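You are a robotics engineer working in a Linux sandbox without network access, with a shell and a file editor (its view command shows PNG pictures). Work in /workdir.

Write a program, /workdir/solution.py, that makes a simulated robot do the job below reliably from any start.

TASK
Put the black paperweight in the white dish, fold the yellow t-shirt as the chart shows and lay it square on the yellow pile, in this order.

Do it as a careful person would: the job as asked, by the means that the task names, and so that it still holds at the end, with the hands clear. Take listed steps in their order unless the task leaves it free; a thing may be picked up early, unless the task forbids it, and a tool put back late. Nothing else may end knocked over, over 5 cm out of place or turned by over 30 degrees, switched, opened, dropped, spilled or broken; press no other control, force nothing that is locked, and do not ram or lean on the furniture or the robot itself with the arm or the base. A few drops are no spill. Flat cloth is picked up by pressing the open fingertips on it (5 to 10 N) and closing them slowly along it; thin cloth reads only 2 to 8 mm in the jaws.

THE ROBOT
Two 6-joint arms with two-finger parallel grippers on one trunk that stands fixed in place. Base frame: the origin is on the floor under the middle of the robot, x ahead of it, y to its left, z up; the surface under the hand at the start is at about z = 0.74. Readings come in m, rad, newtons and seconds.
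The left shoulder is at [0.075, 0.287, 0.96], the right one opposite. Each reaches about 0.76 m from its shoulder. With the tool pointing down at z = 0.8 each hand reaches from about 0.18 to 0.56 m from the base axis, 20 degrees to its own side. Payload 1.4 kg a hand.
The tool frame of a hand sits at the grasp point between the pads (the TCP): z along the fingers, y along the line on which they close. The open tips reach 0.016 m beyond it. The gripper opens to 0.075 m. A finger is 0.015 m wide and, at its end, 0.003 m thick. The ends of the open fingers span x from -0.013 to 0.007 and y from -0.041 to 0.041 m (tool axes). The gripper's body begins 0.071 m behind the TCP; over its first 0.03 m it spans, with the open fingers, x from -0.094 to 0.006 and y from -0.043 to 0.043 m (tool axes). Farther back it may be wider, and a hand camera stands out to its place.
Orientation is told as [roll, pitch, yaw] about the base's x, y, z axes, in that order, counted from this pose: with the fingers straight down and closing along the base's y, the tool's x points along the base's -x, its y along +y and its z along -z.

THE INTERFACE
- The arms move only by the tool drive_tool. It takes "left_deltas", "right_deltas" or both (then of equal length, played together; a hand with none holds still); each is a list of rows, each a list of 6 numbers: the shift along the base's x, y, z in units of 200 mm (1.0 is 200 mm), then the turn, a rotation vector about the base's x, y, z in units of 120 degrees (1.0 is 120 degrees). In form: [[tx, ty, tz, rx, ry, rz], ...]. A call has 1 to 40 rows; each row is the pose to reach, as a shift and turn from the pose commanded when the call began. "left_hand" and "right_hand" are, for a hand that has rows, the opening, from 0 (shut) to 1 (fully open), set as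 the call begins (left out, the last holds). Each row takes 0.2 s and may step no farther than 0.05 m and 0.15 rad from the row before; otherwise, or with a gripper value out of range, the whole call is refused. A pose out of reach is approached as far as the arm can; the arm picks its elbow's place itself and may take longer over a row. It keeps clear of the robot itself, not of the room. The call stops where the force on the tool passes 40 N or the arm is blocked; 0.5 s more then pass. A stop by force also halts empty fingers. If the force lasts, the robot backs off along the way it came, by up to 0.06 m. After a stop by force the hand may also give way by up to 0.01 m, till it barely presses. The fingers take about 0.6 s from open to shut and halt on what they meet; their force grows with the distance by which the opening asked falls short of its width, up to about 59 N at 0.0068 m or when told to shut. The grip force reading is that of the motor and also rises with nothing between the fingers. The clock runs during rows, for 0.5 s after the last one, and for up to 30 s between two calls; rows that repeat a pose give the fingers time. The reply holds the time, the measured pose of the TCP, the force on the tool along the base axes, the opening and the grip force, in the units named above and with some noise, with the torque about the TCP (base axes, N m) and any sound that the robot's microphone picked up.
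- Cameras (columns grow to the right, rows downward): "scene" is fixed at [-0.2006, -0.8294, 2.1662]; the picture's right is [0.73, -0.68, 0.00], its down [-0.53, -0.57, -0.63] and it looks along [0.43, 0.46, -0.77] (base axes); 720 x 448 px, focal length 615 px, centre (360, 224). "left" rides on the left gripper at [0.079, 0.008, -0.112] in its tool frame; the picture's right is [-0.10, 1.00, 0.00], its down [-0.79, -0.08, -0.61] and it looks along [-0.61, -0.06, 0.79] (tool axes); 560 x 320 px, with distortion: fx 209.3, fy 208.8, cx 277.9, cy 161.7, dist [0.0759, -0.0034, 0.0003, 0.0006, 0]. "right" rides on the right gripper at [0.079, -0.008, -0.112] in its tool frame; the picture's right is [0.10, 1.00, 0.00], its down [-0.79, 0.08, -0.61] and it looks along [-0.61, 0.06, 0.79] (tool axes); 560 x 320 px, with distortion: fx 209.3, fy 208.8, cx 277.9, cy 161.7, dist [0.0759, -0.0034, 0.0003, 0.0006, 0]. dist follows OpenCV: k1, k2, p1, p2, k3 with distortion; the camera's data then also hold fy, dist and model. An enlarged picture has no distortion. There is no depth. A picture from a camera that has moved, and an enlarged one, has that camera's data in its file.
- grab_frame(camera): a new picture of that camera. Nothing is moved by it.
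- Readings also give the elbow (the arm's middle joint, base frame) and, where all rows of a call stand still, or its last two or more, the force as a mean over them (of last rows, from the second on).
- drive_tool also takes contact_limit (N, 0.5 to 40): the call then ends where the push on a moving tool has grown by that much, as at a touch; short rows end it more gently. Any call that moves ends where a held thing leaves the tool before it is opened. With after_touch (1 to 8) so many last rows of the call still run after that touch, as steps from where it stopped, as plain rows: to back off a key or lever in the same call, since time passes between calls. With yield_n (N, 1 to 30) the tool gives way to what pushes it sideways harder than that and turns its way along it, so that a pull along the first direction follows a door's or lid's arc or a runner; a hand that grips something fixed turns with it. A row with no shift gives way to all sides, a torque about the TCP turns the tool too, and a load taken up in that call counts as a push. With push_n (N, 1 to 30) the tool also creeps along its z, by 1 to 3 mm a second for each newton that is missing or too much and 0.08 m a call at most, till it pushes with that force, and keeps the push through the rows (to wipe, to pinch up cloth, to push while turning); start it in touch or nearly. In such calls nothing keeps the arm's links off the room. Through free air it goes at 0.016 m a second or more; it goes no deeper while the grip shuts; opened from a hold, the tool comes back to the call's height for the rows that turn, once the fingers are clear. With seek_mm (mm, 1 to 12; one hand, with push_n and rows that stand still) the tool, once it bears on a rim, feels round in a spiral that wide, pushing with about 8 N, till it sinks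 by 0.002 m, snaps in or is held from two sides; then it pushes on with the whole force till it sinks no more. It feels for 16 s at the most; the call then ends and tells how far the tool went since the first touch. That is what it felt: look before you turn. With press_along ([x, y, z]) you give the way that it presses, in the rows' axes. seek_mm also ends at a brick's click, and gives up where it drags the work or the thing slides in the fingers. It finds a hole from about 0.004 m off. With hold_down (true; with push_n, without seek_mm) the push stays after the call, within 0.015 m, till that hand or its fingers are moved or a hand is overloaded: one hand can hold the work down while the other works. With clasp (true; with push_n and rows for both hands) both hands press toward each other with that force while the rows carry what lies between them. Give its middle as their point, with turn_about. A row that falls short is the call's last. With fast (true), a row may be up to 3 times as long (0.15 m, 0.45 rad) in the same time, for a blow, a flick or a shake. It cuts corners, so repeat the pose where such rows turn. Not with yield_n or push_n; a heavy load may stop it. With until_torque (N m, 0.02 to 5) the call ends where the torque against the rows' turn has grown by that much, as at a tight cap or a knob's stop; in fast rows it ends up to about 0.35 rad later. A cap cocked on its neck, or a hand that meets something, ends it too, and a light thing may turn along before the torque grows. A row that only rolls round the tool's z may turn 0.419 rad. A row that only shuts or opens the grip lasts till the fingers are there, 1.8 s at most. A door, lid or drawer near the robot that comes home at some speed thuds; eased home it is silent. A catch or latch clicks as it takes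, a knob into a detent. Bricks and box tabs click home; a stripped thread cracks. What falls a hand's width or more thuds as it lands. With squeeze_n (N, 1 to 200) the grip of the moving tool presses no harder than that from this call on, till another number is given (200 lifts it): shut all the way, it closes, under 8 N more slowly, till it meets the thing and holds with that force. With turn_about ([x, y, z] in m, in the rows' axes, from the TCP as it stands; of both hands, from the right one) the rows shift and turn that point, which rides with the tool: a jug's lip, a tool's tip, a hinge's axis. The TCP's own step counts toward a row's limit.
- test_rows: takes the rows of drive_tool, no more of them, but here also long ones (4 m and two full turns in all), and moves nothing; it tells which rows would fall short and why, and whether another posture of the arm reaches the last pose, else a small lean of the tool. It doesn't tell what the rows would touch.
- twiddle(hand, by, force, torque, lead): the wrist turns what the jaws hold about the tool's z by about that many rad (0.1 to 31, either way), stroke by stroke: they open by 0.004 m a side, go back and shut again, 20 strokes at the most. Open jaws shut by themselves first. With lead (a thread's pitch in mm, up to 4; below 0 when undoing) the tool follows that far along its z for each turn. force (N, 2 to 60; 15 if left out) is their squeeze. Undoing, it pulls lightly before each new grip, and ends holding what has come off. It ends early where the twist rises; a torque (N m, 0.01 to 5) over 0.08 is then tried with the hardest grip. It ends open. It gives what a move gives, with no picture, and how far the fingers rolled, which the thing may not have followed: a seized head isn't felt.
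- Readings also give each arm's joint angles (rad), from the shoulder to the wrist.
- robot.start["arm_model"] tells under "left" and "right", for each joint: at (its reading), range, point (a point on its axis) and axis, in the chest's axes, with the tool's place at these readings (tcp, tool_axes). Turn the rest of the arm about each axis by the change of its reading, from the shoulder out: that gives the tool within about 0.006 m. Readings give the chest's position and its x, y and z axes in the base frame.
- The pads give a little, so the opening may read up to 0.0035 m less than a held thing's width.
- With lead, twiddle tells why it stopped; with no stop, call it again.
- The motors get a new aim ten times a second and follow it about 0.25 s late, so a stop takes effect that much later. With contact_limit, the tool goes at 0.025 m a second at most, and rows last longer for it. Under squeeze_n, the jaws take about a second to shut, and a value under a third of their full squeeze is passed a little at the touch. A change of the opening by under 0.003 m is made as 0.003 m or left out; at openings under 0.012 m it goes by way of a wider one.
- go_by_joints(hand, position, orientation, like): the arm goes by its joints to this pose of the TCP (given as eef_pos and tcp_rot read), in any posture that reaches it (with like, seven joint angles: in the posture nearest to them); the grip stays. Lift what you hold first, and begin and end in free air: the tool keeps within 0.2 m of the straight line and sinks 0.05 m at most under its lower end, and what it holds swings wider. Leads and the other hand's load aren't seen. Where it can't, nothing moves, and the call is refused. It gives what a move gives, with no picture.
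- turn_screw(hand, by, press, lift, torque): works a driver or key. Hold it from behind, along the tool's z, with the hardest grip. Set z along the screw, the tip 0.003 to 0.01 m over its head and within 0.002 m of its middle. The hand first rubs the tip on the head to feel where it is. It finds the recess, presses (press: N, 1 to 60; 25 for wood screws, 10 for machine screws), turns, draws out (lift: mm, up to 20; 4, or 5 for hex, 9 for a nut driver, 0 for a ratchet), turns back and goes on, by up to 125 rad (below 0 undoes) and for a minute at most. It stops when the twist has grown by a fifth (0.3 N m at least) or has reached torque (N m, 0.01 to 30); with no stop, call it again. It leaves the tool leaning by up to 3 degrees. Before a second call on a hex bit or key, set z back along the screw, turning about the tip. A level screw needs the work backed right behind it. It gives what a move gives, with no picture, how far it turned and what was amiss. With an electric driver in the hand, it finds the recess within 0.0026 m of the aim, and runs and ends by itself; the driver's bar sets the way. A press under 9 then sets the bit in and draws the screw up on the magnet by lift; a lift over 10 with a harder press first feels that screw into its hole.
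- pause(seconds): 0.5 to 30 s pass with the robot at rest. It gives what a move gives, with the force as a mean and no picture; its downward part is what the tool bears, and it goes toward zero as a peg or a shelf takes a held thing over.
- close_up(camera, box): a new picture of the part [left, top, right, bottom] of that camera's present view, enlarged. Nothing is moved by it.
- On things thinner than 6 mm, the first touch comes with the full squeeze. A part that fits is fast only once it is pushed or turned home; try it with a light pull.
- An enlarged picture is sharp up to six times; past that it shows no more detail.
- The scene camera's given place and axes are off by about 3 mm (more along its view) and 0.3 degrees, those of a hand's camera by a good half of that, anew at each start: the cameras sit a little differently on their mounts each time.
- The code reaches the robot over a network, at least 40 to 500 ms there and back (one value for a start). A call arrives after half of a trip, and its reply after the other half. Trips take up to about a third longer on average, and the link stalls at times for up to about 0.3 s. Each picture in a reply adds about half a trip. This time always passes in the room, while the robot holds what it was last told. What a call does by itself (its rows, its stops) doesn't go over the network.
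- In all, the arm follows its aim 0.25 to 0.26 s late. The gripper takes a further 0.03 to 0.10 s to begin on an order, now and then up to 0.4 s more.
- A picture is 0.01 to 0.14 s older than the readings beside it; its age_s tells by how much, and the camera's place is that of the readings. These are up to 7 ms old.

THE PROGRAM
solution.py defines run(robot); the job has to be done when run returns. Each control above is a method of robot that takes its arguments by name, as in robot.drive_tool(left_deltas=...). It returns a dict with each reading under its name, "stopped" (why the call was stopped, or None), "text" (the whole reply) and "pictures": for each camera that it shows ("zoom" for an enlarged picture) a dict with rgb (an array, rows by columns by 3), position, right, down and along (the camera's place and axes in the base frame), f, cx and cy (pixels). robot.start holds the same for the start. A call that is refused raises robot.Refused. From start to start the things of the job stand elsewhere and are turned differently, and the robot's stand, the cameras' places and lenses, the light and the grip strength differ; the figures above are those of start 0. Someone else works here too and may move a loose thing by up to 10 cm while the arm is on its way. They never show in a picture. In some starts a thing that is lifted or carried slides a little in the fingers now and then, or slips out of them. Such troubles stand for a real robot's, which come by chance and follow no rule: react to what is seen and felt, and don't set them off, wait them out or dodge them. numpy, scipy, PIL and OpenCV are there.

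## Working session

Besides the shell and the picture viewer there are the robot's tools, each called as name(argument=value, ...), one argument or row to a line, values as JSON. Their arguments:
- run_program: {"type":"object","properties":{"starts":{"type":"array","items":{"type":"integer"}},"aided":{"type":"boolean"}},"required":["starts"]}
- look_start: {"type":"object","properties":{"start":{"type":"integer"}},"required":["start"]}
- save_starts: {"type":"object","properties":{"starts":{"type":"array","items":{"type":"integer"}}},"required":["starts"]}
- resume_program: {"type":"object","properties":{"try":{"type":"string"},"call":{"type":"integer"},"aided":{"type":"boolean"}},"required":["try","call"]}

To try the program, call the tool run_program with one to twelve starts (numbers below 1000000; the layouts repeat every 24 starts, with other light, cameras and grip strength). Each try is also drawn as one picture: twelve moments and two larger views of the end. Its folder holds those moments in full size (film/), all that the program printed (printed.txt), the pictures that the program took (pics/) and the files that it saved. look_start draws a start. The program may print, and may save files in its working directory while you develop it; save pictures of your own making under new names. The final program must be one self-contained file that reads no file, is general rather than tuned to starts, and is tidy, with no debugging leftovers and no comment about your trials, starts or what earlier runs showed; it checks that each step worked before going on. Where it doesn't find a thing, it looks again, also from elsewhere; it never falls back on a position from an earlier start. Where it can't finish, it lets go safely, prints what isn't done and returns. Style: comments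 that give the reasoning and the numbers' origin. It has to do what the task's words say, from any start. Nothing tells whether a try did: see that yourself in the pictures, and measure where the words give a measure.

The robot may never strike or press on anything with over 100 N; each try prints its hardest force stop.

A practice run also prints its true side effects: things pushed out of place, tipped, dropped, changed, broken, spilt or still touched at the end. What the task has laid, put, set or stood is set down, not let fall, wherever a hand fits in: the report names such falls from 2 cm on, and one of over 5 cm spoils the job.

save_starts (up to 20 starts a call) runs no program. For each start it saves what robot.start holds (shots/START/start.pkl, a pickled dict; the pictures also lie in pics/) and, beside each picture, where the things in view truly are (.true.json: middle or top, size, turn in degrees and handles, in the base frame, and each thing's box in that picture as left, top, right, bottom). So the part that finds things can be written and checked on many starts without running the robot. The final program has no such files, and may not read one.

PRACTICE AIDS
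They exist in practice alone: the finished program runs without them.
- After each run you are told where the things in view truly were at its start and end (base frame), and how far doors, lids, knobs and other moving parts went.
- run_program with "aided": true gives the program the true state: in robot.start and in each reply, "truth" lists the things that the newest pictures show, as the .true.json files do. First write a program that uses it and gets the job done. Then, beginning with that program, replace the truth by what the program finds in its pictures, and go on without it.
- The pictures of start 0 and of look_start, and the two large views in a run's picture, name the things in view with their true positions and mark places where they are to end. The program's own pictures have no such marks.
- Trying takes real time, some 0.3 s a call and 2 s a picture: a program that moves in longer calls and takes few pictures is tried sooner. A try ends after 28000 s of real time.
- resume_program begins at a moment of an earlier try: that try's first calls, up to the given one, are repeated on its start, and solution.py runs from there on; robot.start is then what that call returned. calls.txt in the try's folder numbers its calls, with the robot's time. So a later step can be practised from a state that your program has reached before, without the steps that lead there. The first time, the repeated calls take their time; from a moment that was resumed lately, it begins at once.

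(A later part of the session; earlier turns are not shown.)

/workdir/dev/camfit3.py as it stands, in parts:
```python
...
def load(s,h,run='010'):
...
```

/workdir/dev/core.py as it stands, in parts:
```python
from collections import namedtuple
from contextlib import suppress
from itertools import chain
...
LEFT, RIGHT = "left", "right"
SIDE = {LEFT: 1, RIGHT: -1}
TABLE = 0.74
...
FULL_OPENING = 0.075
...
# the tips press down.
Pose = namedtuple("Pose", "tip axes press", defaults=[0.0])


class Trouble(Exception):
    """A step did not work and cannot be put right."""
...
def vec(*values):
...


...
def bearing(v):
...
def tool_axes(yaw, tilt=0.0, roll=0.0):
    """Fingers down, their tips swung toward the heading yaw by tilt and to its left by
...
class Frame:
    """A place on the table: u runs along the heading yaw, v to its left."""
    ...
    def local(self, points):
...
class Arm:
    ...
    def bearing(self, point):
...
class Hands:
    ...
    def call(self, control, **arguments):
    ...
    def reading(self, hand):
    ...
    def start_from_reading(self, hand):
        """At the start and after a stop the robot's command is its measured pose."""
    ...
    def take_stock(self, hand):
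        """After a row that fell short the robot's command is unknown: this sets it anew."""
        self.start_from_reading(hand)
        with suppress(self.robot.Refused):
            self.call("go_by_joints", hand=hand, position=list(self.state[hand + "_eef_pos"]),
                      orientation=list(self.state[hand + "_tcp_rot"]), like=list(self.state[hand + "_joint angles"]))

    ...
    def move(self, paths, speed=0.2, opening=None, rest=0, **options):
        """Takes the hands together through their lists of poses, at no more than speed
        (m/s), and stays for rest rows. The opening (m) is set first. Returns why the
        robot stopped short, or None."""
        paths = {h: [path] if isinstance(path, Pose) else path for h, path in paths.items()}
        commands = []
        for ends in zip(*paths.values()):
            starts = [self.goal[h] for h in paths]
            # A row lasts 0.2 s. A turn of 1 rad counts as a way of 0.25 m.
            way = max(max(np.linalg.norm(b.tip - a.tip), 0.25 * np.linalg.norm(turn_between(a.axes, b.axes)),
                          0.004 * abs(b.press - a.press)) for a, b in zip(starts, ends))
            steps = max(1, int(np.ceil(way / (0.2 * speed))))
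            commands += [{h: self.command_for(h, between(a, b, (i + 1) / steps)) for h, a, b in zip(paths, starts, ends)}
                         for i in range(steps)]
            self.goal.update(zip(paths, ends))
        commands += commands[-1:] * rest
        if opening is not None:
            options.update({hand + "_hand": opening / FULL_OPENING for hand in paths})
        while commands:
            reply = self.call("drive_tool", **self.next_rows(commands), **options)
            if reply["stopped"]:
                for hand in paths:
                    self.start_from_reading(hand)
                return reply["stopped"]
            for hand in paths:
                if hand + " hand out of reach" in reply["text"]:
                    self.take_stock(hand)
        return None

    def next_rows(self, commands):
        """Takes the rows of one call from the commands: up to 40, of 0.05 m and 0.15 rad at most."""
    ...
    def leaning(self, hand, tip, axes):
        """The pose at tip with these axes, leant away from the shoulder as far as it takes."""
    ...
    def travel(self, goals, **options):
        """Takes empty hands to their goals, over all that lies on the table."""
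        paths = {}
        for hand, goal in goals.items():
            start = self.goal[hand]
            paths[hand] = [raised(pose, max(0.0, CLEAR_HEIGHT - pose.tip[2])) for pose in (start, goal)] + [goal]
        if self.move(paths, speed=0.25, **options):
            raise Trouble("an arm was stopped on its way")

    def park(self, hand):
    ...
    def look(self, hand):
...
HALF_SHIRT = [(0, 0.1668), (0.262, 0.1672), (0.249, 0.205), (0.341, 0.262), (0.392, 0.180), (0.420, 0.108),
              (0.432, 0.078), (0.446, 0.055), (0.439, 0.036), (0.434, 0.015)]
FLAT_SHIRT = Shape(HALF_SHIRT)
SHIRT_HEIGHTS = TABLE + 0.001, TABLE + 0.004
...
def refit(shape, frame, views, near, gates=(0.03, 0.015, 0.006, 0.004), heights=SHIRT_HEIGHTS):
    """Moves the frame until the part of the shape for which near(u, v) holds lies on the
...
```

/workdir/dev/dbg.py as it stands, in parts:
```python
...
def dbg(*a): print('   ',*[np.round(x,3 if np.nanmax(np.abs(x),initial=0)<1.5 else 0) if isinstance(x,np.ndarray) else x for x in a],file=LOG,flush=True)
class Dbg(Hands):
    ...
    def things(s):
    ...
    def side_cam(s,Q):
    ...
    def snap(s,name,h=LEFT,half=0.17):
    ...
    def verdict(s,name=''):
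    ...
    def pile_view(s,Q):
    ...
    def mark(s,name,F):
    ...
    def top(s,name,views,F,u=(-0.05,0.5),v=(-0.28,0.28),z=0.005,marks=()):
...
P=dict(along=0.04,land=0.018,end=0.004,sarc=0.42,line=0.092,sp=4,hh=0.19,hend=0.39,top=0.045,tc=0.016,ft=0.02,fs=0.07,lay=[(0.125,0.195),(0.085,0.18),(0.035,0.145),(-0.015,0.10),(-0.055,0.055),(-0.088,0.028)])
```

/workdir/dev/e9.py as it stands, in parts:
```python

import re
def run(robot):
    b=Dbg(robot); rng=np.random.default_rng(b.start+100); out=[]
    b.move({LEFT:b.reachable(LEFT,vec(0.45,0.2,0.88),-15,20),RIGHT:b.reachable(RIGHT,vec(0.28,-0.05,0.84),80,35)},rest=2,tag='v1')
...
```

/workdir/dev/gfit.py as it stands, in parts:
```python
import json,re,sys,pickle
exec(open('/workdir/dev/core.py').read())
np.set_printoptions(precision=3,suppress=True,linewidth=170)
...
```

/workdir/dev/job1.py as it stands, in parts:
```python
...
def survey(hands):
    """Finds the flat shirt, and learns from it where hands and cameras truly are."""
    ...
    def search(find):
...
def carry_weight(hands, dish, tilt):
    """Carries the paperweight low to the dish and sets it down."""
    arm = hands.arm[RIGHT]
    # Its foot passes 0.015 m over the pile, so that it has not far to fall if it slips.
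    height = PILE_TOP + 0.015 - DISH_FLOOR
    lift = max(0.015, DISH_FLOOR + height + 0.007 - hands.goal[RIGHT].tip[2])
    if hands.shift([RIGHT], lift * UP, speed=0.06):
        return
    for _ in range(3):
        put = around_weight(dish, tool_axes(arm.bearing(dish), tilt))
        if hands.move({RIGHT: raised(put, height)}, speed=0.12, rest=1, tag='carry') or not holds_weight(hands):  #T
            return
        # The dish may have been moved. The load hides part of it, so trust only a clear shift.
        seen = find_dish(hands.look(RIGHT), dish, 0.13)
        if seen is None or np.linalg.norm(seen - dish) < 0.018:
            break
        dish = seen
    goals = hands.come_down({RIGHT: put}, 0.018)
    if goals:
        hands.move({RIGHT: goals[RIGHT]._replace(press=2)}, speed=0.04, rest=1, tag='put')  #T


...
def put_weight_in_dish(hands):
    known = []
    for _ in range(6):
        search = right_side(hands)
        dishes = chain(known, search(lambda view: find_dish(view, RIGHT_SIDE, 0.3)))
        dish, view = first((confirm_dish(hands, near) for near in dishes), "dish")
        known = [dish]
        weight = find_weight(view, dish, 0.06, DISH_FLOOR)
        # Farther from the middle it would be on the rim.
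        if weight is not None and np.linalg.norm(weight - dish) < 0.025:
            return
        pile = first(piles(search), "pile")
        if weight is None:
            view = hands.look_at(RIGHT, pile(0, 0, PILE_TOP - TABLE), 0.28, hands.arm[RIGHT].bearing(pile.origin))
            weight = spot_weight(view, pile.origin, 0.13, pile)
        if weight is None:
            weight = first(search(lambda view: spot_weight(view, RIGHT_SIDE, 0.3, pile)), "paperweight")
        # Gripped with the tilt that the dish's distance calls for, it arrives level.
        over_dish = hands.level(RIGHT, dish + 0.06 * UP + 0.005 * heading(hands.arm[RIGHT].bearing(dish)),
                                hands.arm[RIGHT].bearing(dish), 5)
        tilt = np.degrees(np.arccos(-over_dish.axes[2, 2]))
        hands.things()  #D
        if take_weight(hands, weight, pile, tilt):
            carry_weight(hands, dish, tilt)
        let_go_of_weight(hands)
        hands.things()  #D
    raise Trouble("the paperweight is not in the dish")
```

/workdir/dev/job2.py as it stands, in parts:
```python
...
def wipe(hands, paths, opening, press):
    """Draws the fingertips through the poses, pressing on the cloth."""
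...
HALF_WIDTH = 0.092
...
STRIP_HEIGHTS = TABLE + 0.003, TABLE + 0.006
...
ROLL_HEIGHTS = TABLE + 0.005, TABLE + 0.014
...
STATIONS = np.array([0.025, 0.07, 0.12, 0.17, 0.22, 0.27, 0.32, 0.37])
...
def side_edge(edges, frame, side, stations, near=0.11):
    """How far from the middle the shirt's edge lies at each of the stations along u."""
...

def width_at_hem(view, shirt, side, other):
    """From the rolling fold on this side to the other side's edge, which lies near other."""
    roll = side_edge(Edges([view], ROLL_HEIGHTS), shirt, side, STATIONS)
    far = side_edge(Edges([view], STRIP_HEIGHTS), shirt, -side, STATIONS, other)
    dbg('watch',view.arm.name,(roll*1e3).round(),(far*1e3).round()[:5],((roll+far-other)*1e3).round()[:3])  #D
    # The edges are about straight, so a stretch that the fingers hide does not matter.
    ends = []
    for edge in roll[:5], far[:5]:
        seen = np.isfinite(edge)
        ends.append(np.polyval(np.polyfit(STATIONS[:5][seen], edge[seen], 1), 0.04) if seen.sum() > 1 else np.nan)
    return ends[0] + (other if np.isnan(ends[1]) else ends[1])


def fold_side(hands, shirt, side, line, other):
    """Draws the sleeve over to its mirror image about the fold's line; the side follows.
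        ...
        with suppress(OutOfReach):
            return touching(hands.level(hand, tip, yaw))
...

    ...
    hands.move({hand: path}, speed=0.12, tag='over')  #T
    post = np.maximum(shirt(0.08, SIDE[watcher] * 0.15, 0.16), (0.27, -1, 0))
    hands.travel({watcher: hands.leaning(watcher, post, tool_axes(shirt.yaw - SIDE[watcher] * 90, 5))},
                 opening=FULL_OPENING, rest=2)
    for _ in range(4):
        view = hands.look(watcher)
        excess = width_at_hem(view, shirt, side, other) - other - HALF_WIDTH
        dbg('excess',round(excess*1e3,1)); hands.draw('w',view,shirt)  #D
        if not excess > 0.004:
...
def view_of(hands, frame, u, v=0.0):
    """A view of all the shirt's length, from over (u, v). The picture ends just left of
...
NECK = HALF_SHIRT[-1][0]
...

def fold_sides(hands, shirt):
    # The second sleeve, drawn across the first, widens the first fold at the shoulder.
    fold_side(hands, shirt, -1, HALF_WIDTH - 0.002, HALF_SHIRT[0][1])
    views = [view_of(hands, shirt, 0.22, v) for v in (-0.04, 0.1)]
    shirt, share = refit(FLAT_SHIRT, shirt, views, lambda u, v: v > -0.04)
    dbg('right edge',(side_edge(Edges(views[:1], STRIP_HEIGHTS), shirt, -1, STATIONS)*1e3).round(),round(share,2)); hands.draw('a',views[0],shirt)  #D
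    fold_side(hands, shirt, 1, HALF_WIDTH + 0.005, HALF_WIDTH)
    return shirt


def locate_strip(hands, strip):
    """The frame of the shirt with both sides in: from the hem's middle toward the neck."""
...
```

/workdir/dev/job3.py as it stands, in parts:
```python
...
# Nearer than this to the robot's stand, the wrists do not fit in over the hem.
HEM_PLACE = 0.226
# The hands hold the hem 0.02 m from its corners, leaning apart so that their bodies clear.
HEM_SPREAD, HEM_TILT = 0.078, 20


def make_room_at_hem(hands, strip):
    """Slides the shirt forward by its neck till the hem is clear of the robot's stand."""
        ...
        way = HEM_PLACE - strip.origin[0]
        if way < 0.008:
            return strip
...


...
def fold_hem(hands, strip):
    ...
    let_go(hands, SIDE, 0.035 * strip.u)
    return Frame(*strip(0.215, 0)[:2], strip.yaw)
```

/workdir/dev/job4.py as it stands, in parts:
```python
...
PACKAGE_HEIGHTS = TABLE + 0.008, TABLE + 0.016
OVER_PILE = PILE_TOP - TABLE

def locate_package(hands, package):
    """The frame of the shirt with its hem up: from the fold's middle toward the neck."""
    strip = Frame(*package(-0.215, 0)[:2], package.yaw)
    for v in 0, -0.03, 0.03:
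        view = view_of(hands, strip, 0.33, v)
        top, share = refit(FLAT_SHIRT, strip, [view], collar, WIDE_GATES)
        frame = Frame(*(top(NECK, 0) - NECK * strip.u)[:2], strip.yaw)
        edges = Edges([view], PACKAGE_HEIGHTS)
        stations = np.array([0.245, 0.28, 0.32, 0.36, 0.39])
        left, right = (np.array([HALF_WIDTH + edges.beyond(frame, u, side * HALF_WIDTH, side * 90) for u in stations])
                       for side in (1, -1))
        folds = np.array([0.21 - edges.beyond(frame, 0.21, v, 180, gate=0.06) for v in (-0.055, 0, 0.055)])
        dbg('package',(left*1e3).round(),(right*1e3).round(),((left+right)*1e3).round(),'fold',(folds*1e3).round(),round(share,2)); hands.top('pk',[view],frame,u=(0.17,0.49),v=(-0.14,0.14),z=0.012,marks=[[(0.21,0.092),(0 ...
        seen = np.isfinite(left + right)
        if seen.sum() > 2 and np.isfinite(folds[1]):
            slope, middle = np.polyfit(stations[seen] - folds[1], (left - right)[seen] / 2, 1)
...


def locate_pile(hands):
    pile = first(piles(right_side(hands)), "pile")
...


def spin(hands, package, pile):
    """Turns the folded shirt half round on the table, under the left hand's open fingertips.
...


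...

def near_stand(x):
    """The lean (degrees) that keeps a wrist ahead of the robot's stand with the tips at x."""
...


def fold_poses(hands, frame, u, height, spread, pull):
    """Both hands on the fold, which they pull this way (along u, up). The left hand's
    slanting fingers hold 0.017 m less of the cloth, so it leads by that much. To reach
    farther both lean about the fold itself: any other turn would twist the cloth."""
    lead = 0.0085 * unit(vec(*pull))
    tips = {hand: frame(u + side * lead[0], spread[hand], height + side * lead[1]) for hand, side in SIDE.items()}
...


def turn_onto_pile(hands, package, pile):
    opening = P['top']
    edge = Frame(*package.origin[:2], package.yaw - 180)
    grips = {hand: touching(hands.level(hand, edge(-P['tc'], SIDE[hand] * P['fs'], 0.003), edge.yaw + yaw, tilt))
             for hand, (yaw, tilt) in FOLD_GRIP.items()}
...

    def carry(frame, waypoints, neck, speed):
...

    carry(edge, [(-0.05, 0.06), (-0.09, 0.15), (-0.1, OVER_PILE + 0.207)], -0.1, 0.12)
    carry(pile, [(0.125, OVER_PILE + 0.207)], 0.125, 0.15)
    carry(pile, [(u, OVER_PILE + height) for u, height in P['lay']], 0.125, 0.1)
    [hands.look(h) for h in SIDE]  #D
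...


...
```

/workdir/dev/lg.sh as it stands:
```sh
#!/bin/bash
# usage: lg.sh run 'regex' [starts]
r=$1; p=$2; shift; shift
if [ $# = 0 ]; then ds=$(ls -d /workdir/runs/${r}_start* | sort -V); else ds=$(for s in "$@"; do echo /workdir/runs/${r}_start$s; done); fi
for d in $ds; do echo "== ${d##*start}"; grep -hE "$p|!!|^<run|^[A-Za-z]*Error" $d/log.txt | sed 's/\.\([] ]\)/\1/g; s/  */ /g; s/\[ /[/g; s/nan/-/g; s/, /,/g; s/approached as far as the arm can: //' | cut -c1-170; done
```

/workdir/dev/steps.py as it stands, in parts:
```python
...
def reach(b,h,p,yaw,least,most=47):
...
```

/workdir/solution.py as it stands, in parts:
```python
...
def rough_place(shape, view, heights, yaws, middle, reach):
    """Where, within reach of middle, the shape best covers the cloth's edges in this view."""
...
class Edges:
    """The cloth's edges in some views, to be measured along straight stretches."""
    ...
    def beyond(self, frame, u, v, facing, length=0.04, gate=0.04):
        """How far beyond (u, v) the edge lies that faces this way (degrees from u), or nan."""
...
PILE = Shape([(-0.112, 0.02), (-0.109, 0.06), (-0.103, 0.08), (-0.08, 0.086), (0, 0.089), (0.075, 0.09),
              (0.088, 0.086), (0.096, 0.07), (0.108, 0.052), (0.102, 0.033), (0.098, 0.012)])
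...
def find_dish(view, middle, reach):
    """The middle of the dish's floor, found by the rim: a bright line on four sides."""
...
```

```bash
cd /workdir; grep -H '!!' runs/043_start*/log.txt | sed 's/approached as far as the arm can: //' | cut -c1-220; cat runs/043_start9/log.txt | cut -c1-200
```

```text
runs/043_start3/log.txt:   !![68] right hand out of reach, row 17 (row 17: the arm would meet the other arm; short by 0.023 m and 0.087 rad)
runs/043_start3/log.txt:   !![87] right hand out of reach, row 3 (row 3: the arm would meet the robot's body; short by 0.006 m and 0.0 rad)
runs/043_start6/log.txt:   !![68] right hand out of reach, row 19 (row 19: the arm would meet the other arm; short by 0.007 m and 0.035 rad)
shirt [-1.7  2.8 -0.2] [322, 167, 258, 369, 214, 293, 239, 252]
    dish [ 0.55  -0.312  0.744] 0.1
    dish [ 0.55  -0.312  0.744] 0.093
    weight None 0.012
    pile [ 0.354 -0.32 ] -2.1 0.89
    weight [ 0.336 -0.317  0.782] 0.0008
    T [ 0.338 -0.316  0.794] [ 0.555 -0.308  0.748] [ 0.355 -0.321  0.771]
    weight [ 0.336 -0.316  0.782] 0.0035
[25] grip   t=38 w=53 r [ 0.338 -0.317  0.786] e=[-3  1 -3] 1d F=[-2  0  2] o=44.4
[27] carry  t=42 w=61 r [ 0.548 -0.311  0.801] e=[-3  1 -3] 1d F=[-6  0 -1] o=44.4
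    dish [ 0.526 -0.308  0.744] 0.053
[29] carry  t=43 w=64 r [ 0.523 -0.306  0.798] e=[-4  2 -6] 1d F=[ 4  0 -1] o=44.4
    dish [ 0.532 -0.308  0.744] 0.059
[33] put    t=47 w=71 r [ 0.53  -0.309  0.759] e=[-2  1  8] 0d F=[1 0 7] o=44.5
    T [ 0.53  -0.308  0.763] [ 0.554 -0.308  0.748] [ 0.355 -0.321  0.771]
    dish [ 0.55  -0.312  0.744] 0.075
    weight [ 0.53  -0.311  0.744] 0.0024
    T [ 0.53  -0.308  0.763] [ 0.554 -0.308  0.748] [ 0.355 -0.321  0.771]
MARK shirt call 37
    sleeve left 1.0 [-0.252 -1.443] 0.4
    along 0.04 tilt 35.0
[41] low    t=60 w=89 l [ 0.56  -0.086  0.771] e=[-3  5 -3] 1d F=[-5  3  1] o=30.4
[43] press  t=63 w=97 l [ 0.566 -0.094  0.745] e=[-1  2  0] 1d F=[0 1 9] o=30.3
[45] pinch  t=66 w=135 l [ 0.569 -0.092  0.746] e=[-5 -9  1] 1d F=[-1  0  5] o=2.9
[46] over   t=70 w=187 l [0.57  0.173 0.758] e=[ 0 -2  1] 1d F=[-1  0  2] o=2.7
    watch right [100.  99.  98.  92.  91.  89.  88.  88.] [164. 162. 159. 157.  nan] [96. 94. 91.]
    excess 4.2
[49] more   t=76 w=254 l [0.572 0.174 0.754] e=[-1 -1 -4] 1d F=[ 6 -1  0] o=2.7
    watch right [99. 98. 95. 91. 91. 88. 87. 87.] [164. 162. 159. 157.  nan] [96. 93. 88.]
    excess 3.0
    right edge [103.  97.  95.  93.  87.  84.  80.  76.] 0.94
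    sleeve left 0.87 [ 0.872 -1.016] -0.9
    along 0.04 tilt 8.0
[62] low    t=100 w=347 l [0.571 0.358 0.772] e=[-2 -1  2] 0d F=[ 0 -1  1] o=29.6
[64] press  t=102 w=353 l [0.571 0.359 0.74 ] e=[-4 -2 -2] 1d F=[-4 -1  8] o=29.6
[66] pinch  t=104 w=375 l [0.575 0.353 0.741] e=[-8  6 -1] 2d F=[-7  1  7] o=2.4
[67] over   t=108 w=415 l [0.561 0.115 0.755] e=[-8  5 -7] 2d F=[ 6 -2 -1] o=2.0
    watch right [120. 113. 109. 107.  nan  nan  nan 100.] [95. 94. 92. 84. 79.] [123. 115. 109.]
    excess 28.8
[70] more   t=114 w=482 l [0.582 0.108 0.766] e=[-1 -1  3] 0d F=[-3  1  0] o=2.0
    watch right [101.  98.  96.  96.  nan  nan  95.  98.] [95. 94. 92. 85. 80.] [104.  99.  96.]
    excess 11.2
[72] more   t=115 w=494 l [0.587 0.107 0.765] e=[-1 -2  2] 0d F=[-6  1  0] o=2.0
    watch right [90. 85. 88. 89. nan nan nan 99.] [94. 93. 91. 84. 79.] [92. 86. 87.]
    excess -1.7
    strip [85. 85. 86. 86. 86. 86. 86. 85.] [102.  nan  95.  93.  88.  85.  84.  80.] [187.  nan 180. 179. 174. 172. 170. 165.] 1.0 0.004
    neck [427.  -9.]
    TS neck [0.674 0.123 0.742] own [[0.249, 0.05], [0.263, 0.206], [0.59, 0.07], [0.572, 0.176]] top 0.768
MARK strip call 80
    hem left 0.004
    hem right -0.006
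[84] low    t=134 w=592 l [0.262 0.205 0.769] e=[-6  3 -3] 1d F=[0 0 1] o=32.0 | r [0.256 0.058 0.77 ] e=[-2 -2 -3] 1d F=[0 0 2] o=32.0
[86] press  t=136 w=611 l [0.266 0.202 0.745] e=[-7  4  0] 2d F=[-1  0 12] o=32.0 | r [0.258 0.063 0.748] e=[-1  0  3] 0d F=[-2  0 11] o=32.0
[88] pinch  t=139 w=643 l [0.282 0.2   0.745] e=[-7  2  0] 2d F=[-3  1 13] o=4.1 | r [0.272 0.064 0.747] e=[-3  1  2] 1d F=[-3 -3 10] o=4.1
    spread {'left': np.float64(0.07202518783871423), 'right': np.float64(-0.07011985730125705)}
[89] hem    t=142 w=666 l [0.262 0.203 0.93 ] e=[2 0 0] 1d F=[-1 -1 -2] o=3.9 | r [0.262 0.062 0.93 ] e=[2 1 0] 1d F=[ 1  0 -1] o=4.1
[90] hem    t=144 w=690 l [0.437 0.201 0.877] e=[-1 -2 -3] 0d F=[-3  0  0] o=3.9 | r [0.439 0.062 0.878] e=[ 1  1 -2] 0d F=[-5 -3 -2] o=4.1
    collar left [436.  -2.] -3.7 1.0
    collar right [434.  -4.] -4.2 1.0
    neck [0.573 0.128 0.74 ] 1.0
[93] hem    t=146 w=710 l [0.496 0.197 0.823] e=[-2 -3 -2] 1d F=[-4  0  0] o=3.9 | r [0.497 0.059 0.824] e=[-2  1 -1] 0d F=[0 1 1] o=4.1
    collar left [436.   1.] -4.1 1.0
    collar right [436.  -0.] -4.5 1.0
    neck [0.574 0.128 0.74 ] 1.0
[96] hem    t=148 w=730 l [0.525 0.197 0.774] e=[-5 -3 -2] 1d F=[-4  0  0] o=3.9 | r [0.528 0.059 0.775] e=[-3  1 -1] 1d F=[-5 -2  1] o=4.1
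    TS neck [0.576 0.127 0.742] own [[0.554, 0.058], [0.542, 0.203], [0.492, 0.074], [0.477, 0.184]] top 0.794
    package [99. 98. 98. 96. 94.] [77. 79. 81. 82. 86.] [175. 177. 179. 178. 180.] fold [218. 217. 221.] 1.0
    pile [ 0.354 -0.32 ] -1.9 0.87
    pile [ 0.353 -0.323] -2.7 1.0
MARK pack call 108
MARK pile call 108
[111] wiped  t=192 w=979 l [0.403 0.051 0.794] e=[ 3  1 -1] 1d F=[ 0  0 -2] o=74.8
    package [93. 93. 93. 92. 94.] [75. 80. 82. nan 87.] [168. 173. 175.  nan 181.] fold [216. 215. 220.] 0.97
    yaw 175.47389588993337
MARK spun call 113
[115] low    t=200 w=996 l [0.499 0.111 0.776] e=[-2  0  0] 1d F=[0 0 2] o=44.9 | r [ 0.488 -0.019  0.768] e=[-4 -2 -3] 1d F=[0 1 1] o=45.1
[117] press  t=202 w=1022 l [0.501 0.11  0.75 ] e=[-1  0  2] 0d F=[2 0 8] o=44.7 | r [ 0.496 -0.014  0.745] e=[-1  0  1] 0d F=[ 3  0 11] o=44.9
[119] pinch  t=206 w=1064 l [0.49  0.11  0.751] e=[10 -2  4] 2d F=[4 0 6] o=2.7 | r [ 0.484 -0.009  0.747] e=[10  2  3] 2d F=[2 1 6] o=3.7
    spread {'left': np.float64(0.0658485238896538), 'right': np.float64(-0.061275931283008137)}
[120] carry  t=209 w=1107 l [0.417 0.119 0.997] e=[ 0 -1 -1] 1d F=[-1  0 -2] o=2.7 | r [ 0.406 -0.004  0.977] e=[-2  3 -4] 1d F=[ 0  0 -1] o=3.6
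[121] carry  t=212 w=1140 l [ 0.477 -0.265  0.99 ] e=[-4 -2 -7] 1d F=[-3  6 -2] o=2.6 | r [ 0.47  -0.391  0.972] e=[-4 -1 -9] 3d F=[1 1 1] o=3.4
[122] carry  t=217 w=1188 l [ 0.263 -0.25   0.807] e=[ 3  3 -6] 1d F=[ 3 -5 -1] o=2.6 | r [ 0.272 -0.379  0.808] e=[2 1 1] 1d F=[3 1 1] o=3.2
VERDICT laid corners [[-96, -78], [95, -123], [100, 120], [-104, 83]] neck [119.   0.] own [[83, 110], [34, -43], [98, -22], [88, -10]] top 33
MARK laid call 130
```

```bash
cd /workdir; python3 dev/grid.py 043 '*_a.png,*_b.png' 430 0 5 6 9 7 8; dev/lg.sh 043 'TS|VERD|strip \['; python3 - <<'E'
import json
t=[o for o in json.load(open('/workdir/shots/9/pics/000_scene.true.json'))['things']]
for o in t:
    if 'shirt' in o['name']: print(o)
E
```

```text
(860, 1720, 3) 14
== 0
 strip [85 85 85 84 85 85 86 88] [102 - 94 93 86 83 81 75] [187 - 179 177 172 168 166 163] 1.0 0.004
 TS neck [0.695 0.143 0.742] own [[0.279,0.034],[0.283,0.197],[0.615,0.071],[0.58,0.202]] top 0.767
 TS neck [0.577 0.14 0.742] own [[0.567,0.085],[0.537,0.222],[0.497,0.07],[0.462,0.204]] top 0.789
VERDICT laid corners [[-101,-80],[104,-84],[98,96],[-113,79]] neck [108 6] own [[68,107],[69,-33],[36,58],[36,-53]] top 38
== 1
 strip [87 87 87 85 85 85 88 89] [101 - 96 94 94 91 88 83] [187 - 183 179 179 176 176 173] 1.0 0.005
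 strip [87 87 87 85 84 83 83 83] [101 - 98 97 97 94 93 91] [187 - 185 182 181 177 176 173] 1.0 0.001
 TS neck [0.662 0.15 0.742] own [[0.237,0.051],[0.235,0.208],[0.579,0.087],[0.588,0.173]] top 0.77
 TS neck [0.579 0.146 0.742] own [[0.564,0.079],[0.542,0.224],[0.498,0.082],[0.505,0.167]] top 0.786
<run_path>.Trouble: the fold could not be pinched
== 3
 !![68] right hand out of reach,row 17 (row 17: the arm would meet the other arm; short by 0.023 m and 0.087 rad)
 strip [87 - 84 82 80 78 76 75] [103 - 97 96 96 92 - 86] [190 - 181 178 176 170 - 161] 1.0 0.005
 strip [- 93 90 87 86 84 84 83] [95 - 92 91 91 88 - 85] [- - 181 178 177 172 - 168] 1.0 -0.007
 TS neck [0.653 0.148 0.742] own [[0.218,0.091],[0.238,0.244],[0.573,0.111],[0.577,0.18]] top 0.783
 !![87] right hand out of reach,row 3 (row 3: the arm would meet the robot's body; short by 0.006 m and 0.0 rad)
 TS neck [0.575 0.15 0.742] own [[0.551,0.093],[0.536,0.215],[0.485,0.091],[0.5,0.184]] top 0.789
<run_path>.Trouble: the fold could not be pinched
== 5
 strip [99 98 96 96 96 94 95 97] [90 - 85 82 79 75 75 74] [190 - 182 178 175 169 170 170] 1.0 0.0
 TS neck [0.707 0.155 0.742] own [[0.297,0.068],[0.279,0.186],[0.619,0.104],[0.616,0.157]] top 0.771
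 TS neck [0.576 0.142 0.742] own [[0.558,0.078],[0.559,0.19],[0.495,0.086],[0.485,0.138]] top 0.788
VERDICT laid corners [[-103,-87],[105,-88],[76,117],[-115,78]] neck [104 12] own [[67,98],[67,-57],[35,22],[57,9]] top 33
== 6
 !![68] right hand out of reach,row 19 (row 19: the arm would meet the other arm; short by 0.007 m and 0.035 rad)
 strip [98 97 97 98 97 95 94 94] [98 95 92 88 84 82 80 78] [196 192 189 186 181 177 174 172] 1.0 0.001
 strip [99 97 95 93 91 88 84 82] [97 95 96 94 91 90 90 90] [196 192 191 187 183 179 174 171] 1.0 0.001
 TS neck [0.665 0.161 0.742] own [[0.239,0.068],[0.236,0.234],[0.576,0.101],[0.573,0.204]] top 0.766
 TS neck [0.58 0.162 0.742] own [[0.565,0.097],[0.55,0.24],[0.493,0.103],[0.491,0.208]] top 0.782
VERDICT laid corners [[-106,-86],[108,-85],[100,107],[-115,86]] neck [117 6] own [[76,95],[63,-56],[43,47],[59,-27]] top 30
== 7
 strip [98 97 96 95 93 93 95 95] [- - 85 84 82 82 82 81] [- - 181 179 175 175 176 176] 1.0 -0.001
 strip [76 76 78 78 78 77 77 76] [- - 106 104 102 102 101 101] [- - 184 182 181 179 179 177] 1.0 0.01
 TS neck [0.67 0.028 0.742] own [[0.245,-0.047],[0.239,0.093],[0.576,-0.037],[0.575,0.057]] top 0.767
 TS neck [0.577 0.017 0.742] own [[0.572,-0.037],[0.559,0.078],[0.492,-0.052],[0.483,0.045]] top 0.783
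VERDICT laid corners [[-96,-76],[105,-77],[106,112],[-106,96]] neck [117 21] own [[65,92],[78,-43],[61,38],[54,-23]] top 36
== 8
 strip [89 86 85 83 81 81 77 78] [103 - 101 101 102 100 99 97] [192 - 186 184 183 181 176 176] 1.0 0.022
 TS neck [0.714 0.096 0.742] own [[0.287,0.037],[0.303,0.173],[0.632,0.046],[0.617,0.142]] top 0.766
 TS neck [0.579 0.108 0.742] own [[0.56,0.048],[0.553,0.162],[0.494,0.064],[0.486,0.163]] top 0.783
VERDICT laid corners [[-94,-87],[100,-85],[77,115],[-118,88]] neck [100 27] own [[54,90],[62,-31],[44,33],[23,-38]] top 38
== 9
 strip [85 85 86 86 86 86 86 85] [102 - 95 93 88 85 84 80] [187 - 180 179 174 172 170 165] 1.0 0.004
 TS neck [0.674 0.123 0.742] own [[0.249,0.05],[0.263,0.206],[0.59,0.07],[0.572,0.176]] top 0.768
 TS neck [0.576 0.127 0.742] own [[0.554,0.058],[0.542,0.203],[0.492,0.074],[0.477,0.184]] top 0.794
VERDICT laid corners [[-96,-78],[95,-123],[100,120],[-104,83]] neck [119 0] own [[83,110],[34,-43],[98,-22],[88,-10]] top 33
{'name': 'yellow t-shirt', 'centre': [0.476, 0.14, 0.742], 'corners': [[0.245, -0.027, 0.742], [0.591, -0.113, 0.743], [0.591, 0.392, 0.743], [0.245, 0.306, 0.742]], 'top_z': 0.748, 'own_corners': [[0.245, -0.027, 0.742], [0.245, 0.306, 0.742], [0.591, 0.392, 0.743], [0.591, -0.113, 0.743]], 'lies_open': 1.0, 'neck': [0.679, 0.14, 0.742], 'box': [120, 260, 479, 448]}
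{'name': 'folded yellow t-shirt', 'centre': [0.355, -0.321, 0.771], 'size': [0.189, 0.229, 0.021], 'yaw': -93.0, 'tilt': 0, 'foot_top_z': [0.761, 0.782], 'box': [413, 166, 494, 235]}
{'name': 'folded yellow t-shirt', 'centre': [0.354, -0.32, 0.75], 'size': [0.189, 0.229, 0.021], 'yaw': -95.0, 'tilt': 0, 'foot_top_z': [0.738, 0.762], 'box': [435, 203, 497, 248]}
```

View /tmp/sheet.png

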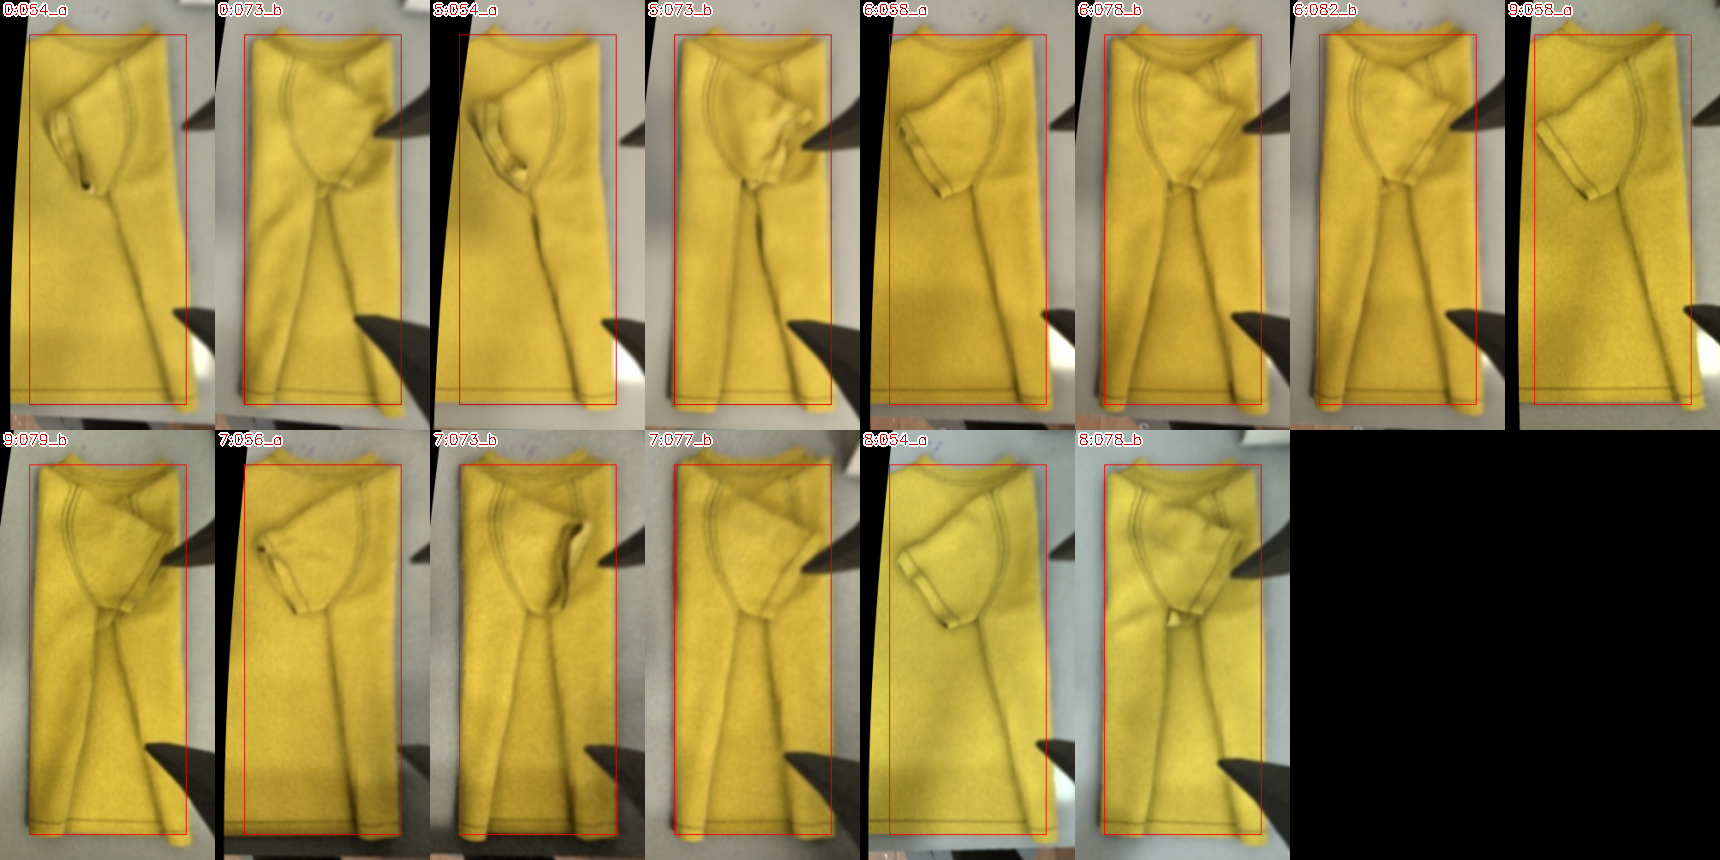

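```bash
cd /workdir; python3 dev/grid.py 043 '*_pile.png,*_laid.png' 290 0 5 6 7 8 9
```

```text
(870, 1775, 3) 12
```

View /tmp/sheet.png

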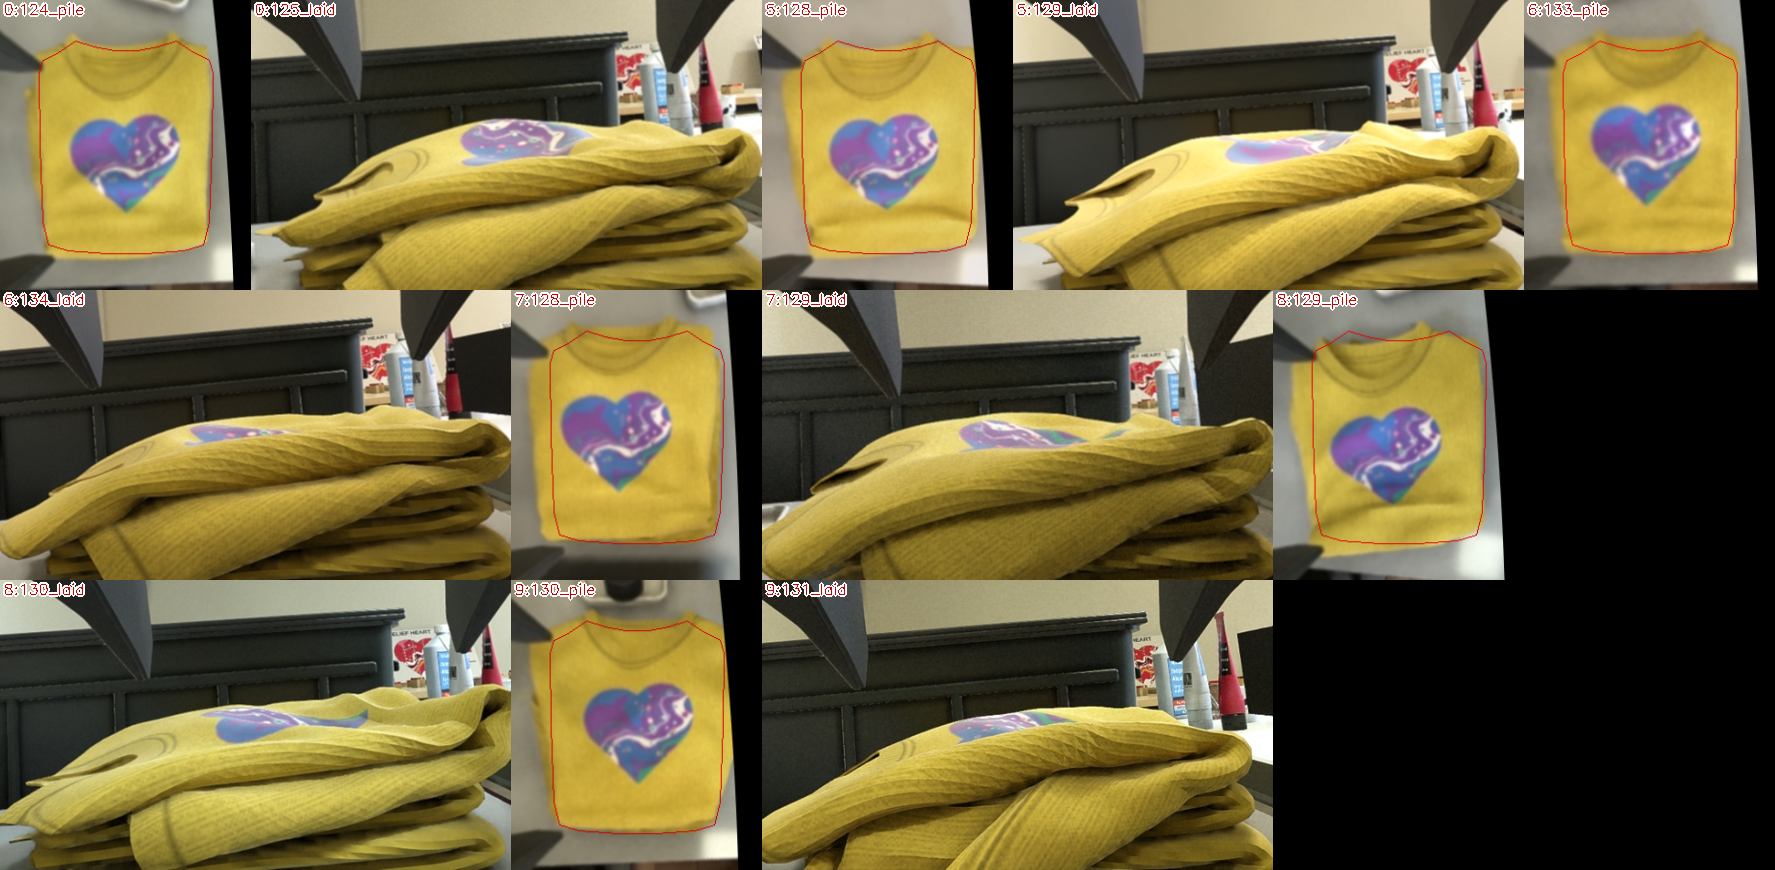

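```bash
cd /workdir; cp -r dev dev_bak43; python3 - <<'E'
import re
def sub(f,a,b):
    s=open(f).read(); assert s.count(a)==1,(f,a,s.count(a)); open(f,'w').write(s.replace(a,b))
c='dev/core.py'
sub(c,'from collections import namedtuple\n','import re\nfrom collections import namedtuple\n')
sub(c,'''        """After a row that fell short the robot's command is unknown: this sets it anew."""
        self.start_from_reading(hand)
''','''        """After a row that fell short the robot's command is unknown: this sets it anew."""
        self.command[hand] = Pose(*self.reading(hand))
''')
sub(c,'''        while commands:
            reply = self.call("drive_tool", **self.next_rows(commands), **options)
            if reply["stopped"]:
                for hand in paths:
                    self.start_from_reading(hand)
                return reply["stopped"]
            for hand in paths:
                if hand + " hand out of reach" in reply["text"]:
                    self.take_stock(hand)
        return None
''','''        shortfalls = 0
        while commands:
            pending = list(commands)
            reply = self.call("drive_tool", **self.next_rows(commands), **options)
            stopped, short = reply["stopped"], re.search(r"out of reach.*?row (\\d+)", reply["text"])
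            if short and not stopped:
                # Such a row ends its call, but the poses after it may be within reach.
                for hand in paths:
                    self.take_stock(hand)
                commands, shortfalls = pending[int(short[1]):], shortfalls + 1
                if shortfalls == 3 or len(commands) <= rest:
                    stopped = FELL_SHORT
            if stopped:
                for hand in paths:
                    self.start_from_reading(hand)
                return stopped
        return None
''')
sub(c,'''        if self.move(paths, speed=0.25, **options):
            raise Trouble("an arm was stopped on its way")
''','''        if self.move(paths, speed=0.25, **options) not in (None, FELL_SHORT):
            raise Trouble("an arm was stopped on its way")
''')
sub(c,'''Pose = namedtuple("Pose", "tip axes press", defaults=[0.0])
''','''Pose = namedtuple("Pose", "tip axes press", defaults=[0.0])
FELL_SHORT = "the robot kept clear of itself and fell short"
''')
j='dev/job1.py'
sub(j,'''        seen = find_dish(hands.look(RIGHT), dish, 0.13)
        if seen is None or np.linalg.norm(seen - dish) < 0.018:''','''        seen = find_dish(hands.look(RIGHT), dish, 0.13, partly_hidden=True)
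        if seen is None or np.linalg.norm(seen - dish) < 0.025:''')
sub(j,'''np.linalg.norm(weight - dish) < 0.025:''','''np.linalg.norm(weight - dish) < 0.016:''')

j='dev/job2.py'
sub(j,'''def width_at_hem(view, shirt, side, other):
    """From the rolling fold on this side to the other side's edge, which lies near other."""
    roll = side_edge(Edges([view], ROLL_HEIGHTS), shirt, side, STATIONS)
    far = side_edge(Edges([view], STRIP_HEIGHTS), shirt, -side, STATIONS, other)
''','''def width_at_hem(view, shirt, side, other):
    """From the rolling fold on this side to the other side's edge, which lies near other."""
    roll = side_edge(Edges([view], ROLL_HEIGHTS), shirt, side, STATIONS)
    far = side_edge(Edges([view], SHIRT_HEIGHTS if other > 0.15 else STRIP_HEIGHTS), shirt, -side, STATIONS, other)
''')
sub(j,'''    post = np.maximum(shirt(0.08, SIDE[watcher] * 0.15, 0.16), (0.27, -1, 0))
''','''    # The watcher keeps clear of the robot's stand, and on its own side of the other arm.
    outward = vec(1, SIDE[watcher], 1)
    post = np.maximum(shirt(0.08, SIDE[watcher] * 0.15, 0.16) * outward, (0.27, 0.02, 0)) * outward
''')
sub(j,'''        excess = width_at_hem(view, shirt, side, other) - other - HALF_WIDTH
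''','''        excess = width_at_hem(view, shirt, side, other) - other - P['hemw']
''')
sub(j,'''def fold_sides(hands, shirt):
    # The second sleeve, drawn across the first, widens the first fold at the shoulder.
    fold_side(hands, shirt, -1, HALF_WIDTH - 0.002, HALF_SHIRT[0][1])
''','''def locate_shirt(hands, shirt):
    """The flat shirt, which may have been moved since it was last seen."""
    for v in 0, 0.06, -0.06:
        view = view_of(hands, shirt, 0.22, v)
        seen = rough_place(FLAT_SHIRT, view, SHIRT_HEIGHTS, shirt.yaw + np.arange(-24, 25, 4), shirt.origin, 0.15)
        seen, share = refit(FLAT_SHIRT, seen, [view], everywhere)
        dbg('flat',shirt.local(seen.origin)*1e3,round(seen.yaw-shirt.yaw,1),round(share,2))  #D
        if share > 0.35:
            # The survey saw it from many sides, and is the better measure of an unmoved shirt.
            moved = max(np.linalg.norm(seen(u, 0) - shirt(u, 0)) for u in (0, NECK)) > 0.008
            return seen if moved else shirt
    raise Trouble("the shirt was not found lying flat")


def fold_sides(hands, shirt):
    shirt = locate_shirt(hands, shirt)
    fold_side(hands, shirt, -1, P['l1'], HALF_SHIRT[0][1])
''')
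sub(j,'''    fold_side(hands, shirt, 1, HALF_WIDTH + 0.005, HALF_WIDTH)
''','''    fold_side(hands, shirt, 1, P['l2'], P['o2'])
''')
j='dev/job3.py'
sub(j,'HEM_PLACE = 0.226','HEM_PLACE = 0.235')
sub(j,'if way < 0.008:','if way < 0.006:')
sub(j,'return Frame(*strip(0.215, 0)[:2], strip.yaw)','return Frame(*strip(0.215 - FOLD, 0)[:2], strip.yaw)')
sub(j,'''HEM_SPREAD, HEM_TILT = 0.078, 20
''','''HEM_SPREAD, HEM_TILT = 0.078, 20
# Where the fold lies, from the middle of a folded shirt toward its neck.
FOLD = PILE.corners[0, 0]
''')
j='dev/job4.py'
s=open(j).read(); a=s.index('def locate_package'); b=s.index('def locate_pile')
s=s[:a]+'''def locate_package(hands, package):
    """The frame of the shirt with its hem up, which has the outline of those on the pile."""
    for v in 0, -0.03, 0.03:
        view = view_of(hands, package, 0, v)
        seen = rough_place(PILE, view, PACKAGE_HEIGHTS, package.yaw + np.arange(-35, 36, 5), package.origin, 0.1)
        seen, share = refit(PILE, seen, [view], everywhere, (0.02, 0.012, 0.008), PACKAGE_HEIGHTS)
        edges = Edges([view], PACKAGE_HEIGHTS)
        fold = edges.beyond(seen, FOLD, 0, 180, length=0.12, gate=0.025)
        st=[-0.08,-0.04,0,0.04,0.07]; dbg('package',(side_edge(edges,seen,1,st)*1e3).round(),(side_edge(edges,seen,-1,st)*1e3).round(),'fold',(np.array([edges.beyond(seen,FOLD,w,180,gate=0.025) for w in (-0.055,0,0.055)])*1e3).round(),round(share,2),round(seen.yaw,1)); hands.top('pk',[view],seen,u=(-0.15,0.15),v=(-0.13,0.13),z=0.012,marks=[PILE.corners])  #D
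        if share > 0.5 and np.isfinite(fold):
            return Frame(*seen(-fold, 0)[:2], seen.yaw)
    raise Trouble("the shirt was not found with its hem folded up")


'''+s[b:]
a=s.index('def spin'); b=s.index('def near_stand')
s=s[:a]+'''def turn_left_to_make(package, pile):
    """How far the shirt has to be turned clockwise to lie the other way than the pile."""
    return (package.yaw - pile.yaw - 90) % 360 - 90


def spin(hands, package, pile):
    """Turns the folded shirt half round on the table, under the left hand's open fingertips.
    Tipped over from there toward the robot, it lies the same way as the pile."""
    end = vec(0.39, max(0.05, pile.origin[1] + 0.27), TABLE + 0.005)
    for _ in range(3):
        start, turn = package(0, 0, 0.005), turn_left_to_make(package, pile)
        # The cloth lags the fingers by about 7 degrees.
        turn += 7 * np.sign(turn)
        middle = (hands.arm[LEFT].bearing(start) + hands.arm[LEFT].bearing(end)) / 2
        path = [hands.leaning(LEFT, start + min(1, 2 * share) * (end - start), tool_axes(middle + (0.5 - share) * turn))
                for share in np.linspace(0, 1, 7)]
        wipe(hands, {LEFT: path}, FULL_OPENING, 3)
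        package = locate_package(hands, Frame(*end[:2], pile.yaw + 180))
        if abs(turn_left_to_make(package, pile)) < 12 and np.linalg.norm(package.origin - end) < 0.03:
            return package
    raise Trouble("the folded shirt could not be turned round")


# Heading and tilt of each hand on the fold. The left one has far to reach to the pile.
FOLD_GRIP = {LEFT: (-90, 35), RIGHT: (72, 18)}


'''+s[b:]
s=s.replace('''slanting fingers hold 0.017 m less''','''slanting fingers hold 0.006 m less''').replace('lead = 0.0085 *',"lead = P['lead'] *")
s=s.replace('''    edge = Frame(*package.origin[:2], package.yaw - 180)
''','''    edge = Frame(*package(FOLD, 0)[:2], (package.yaw % 360) - 180)
''')
s=s.replace('''    carry(pile, [(0.125, OVER_PILE + 0.207)], 0.125, 0.15)
''','''    hands.look(LEFT)  #D
    carry(pile, [(0.125, OVER_PILE + 0.207)], 0.125, 0.15)
    [hands.look(h) for h in SIDE]  #D
''')
open(j,'w').write(s)
sub('dev/dbg.py',"P=dict(","P=dict(hemw=0.085,l1=0.095,l2=0.097,o2=0.091,lead=0.003,")
E
cat > dev/e28.py <<'E'

def main(robot):
    b=Dbg(robot); S=survey(b); b.park(LEFT); put_weight_in_dish(b); b.things(); b.park(RIGHT); b.mark('shirt',S)
    S=fold_sides(b,S); S=locate_strip(b,S); S=make_room_at_hem(b,S); b.shirt(); b.mark('strip',S)
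    S=fold_hem(b,S); b.shirt(); b.park(RIGHT); F=locate_package(b,S); b.park(LEFT); Q=locate_pile(b); b.park(RIGHT); b.mark('pack',F); b.mark('pile',Q)
    F=spin(b,F,Q); b.mark('spun',F)
    turn_onto_pile(b,F,Q); b.verdict('laid'); b.side_cam(Q); b.pile_view(Q); b.mark('laid',Q); b.snap('laid',half=0.15)
E
python3 dev/build.py core see dbg job1 job2 job3 job4 e28 && python3 -m pyflakes solution.py 2>/dev/null | head
```

```text
(no output)
```

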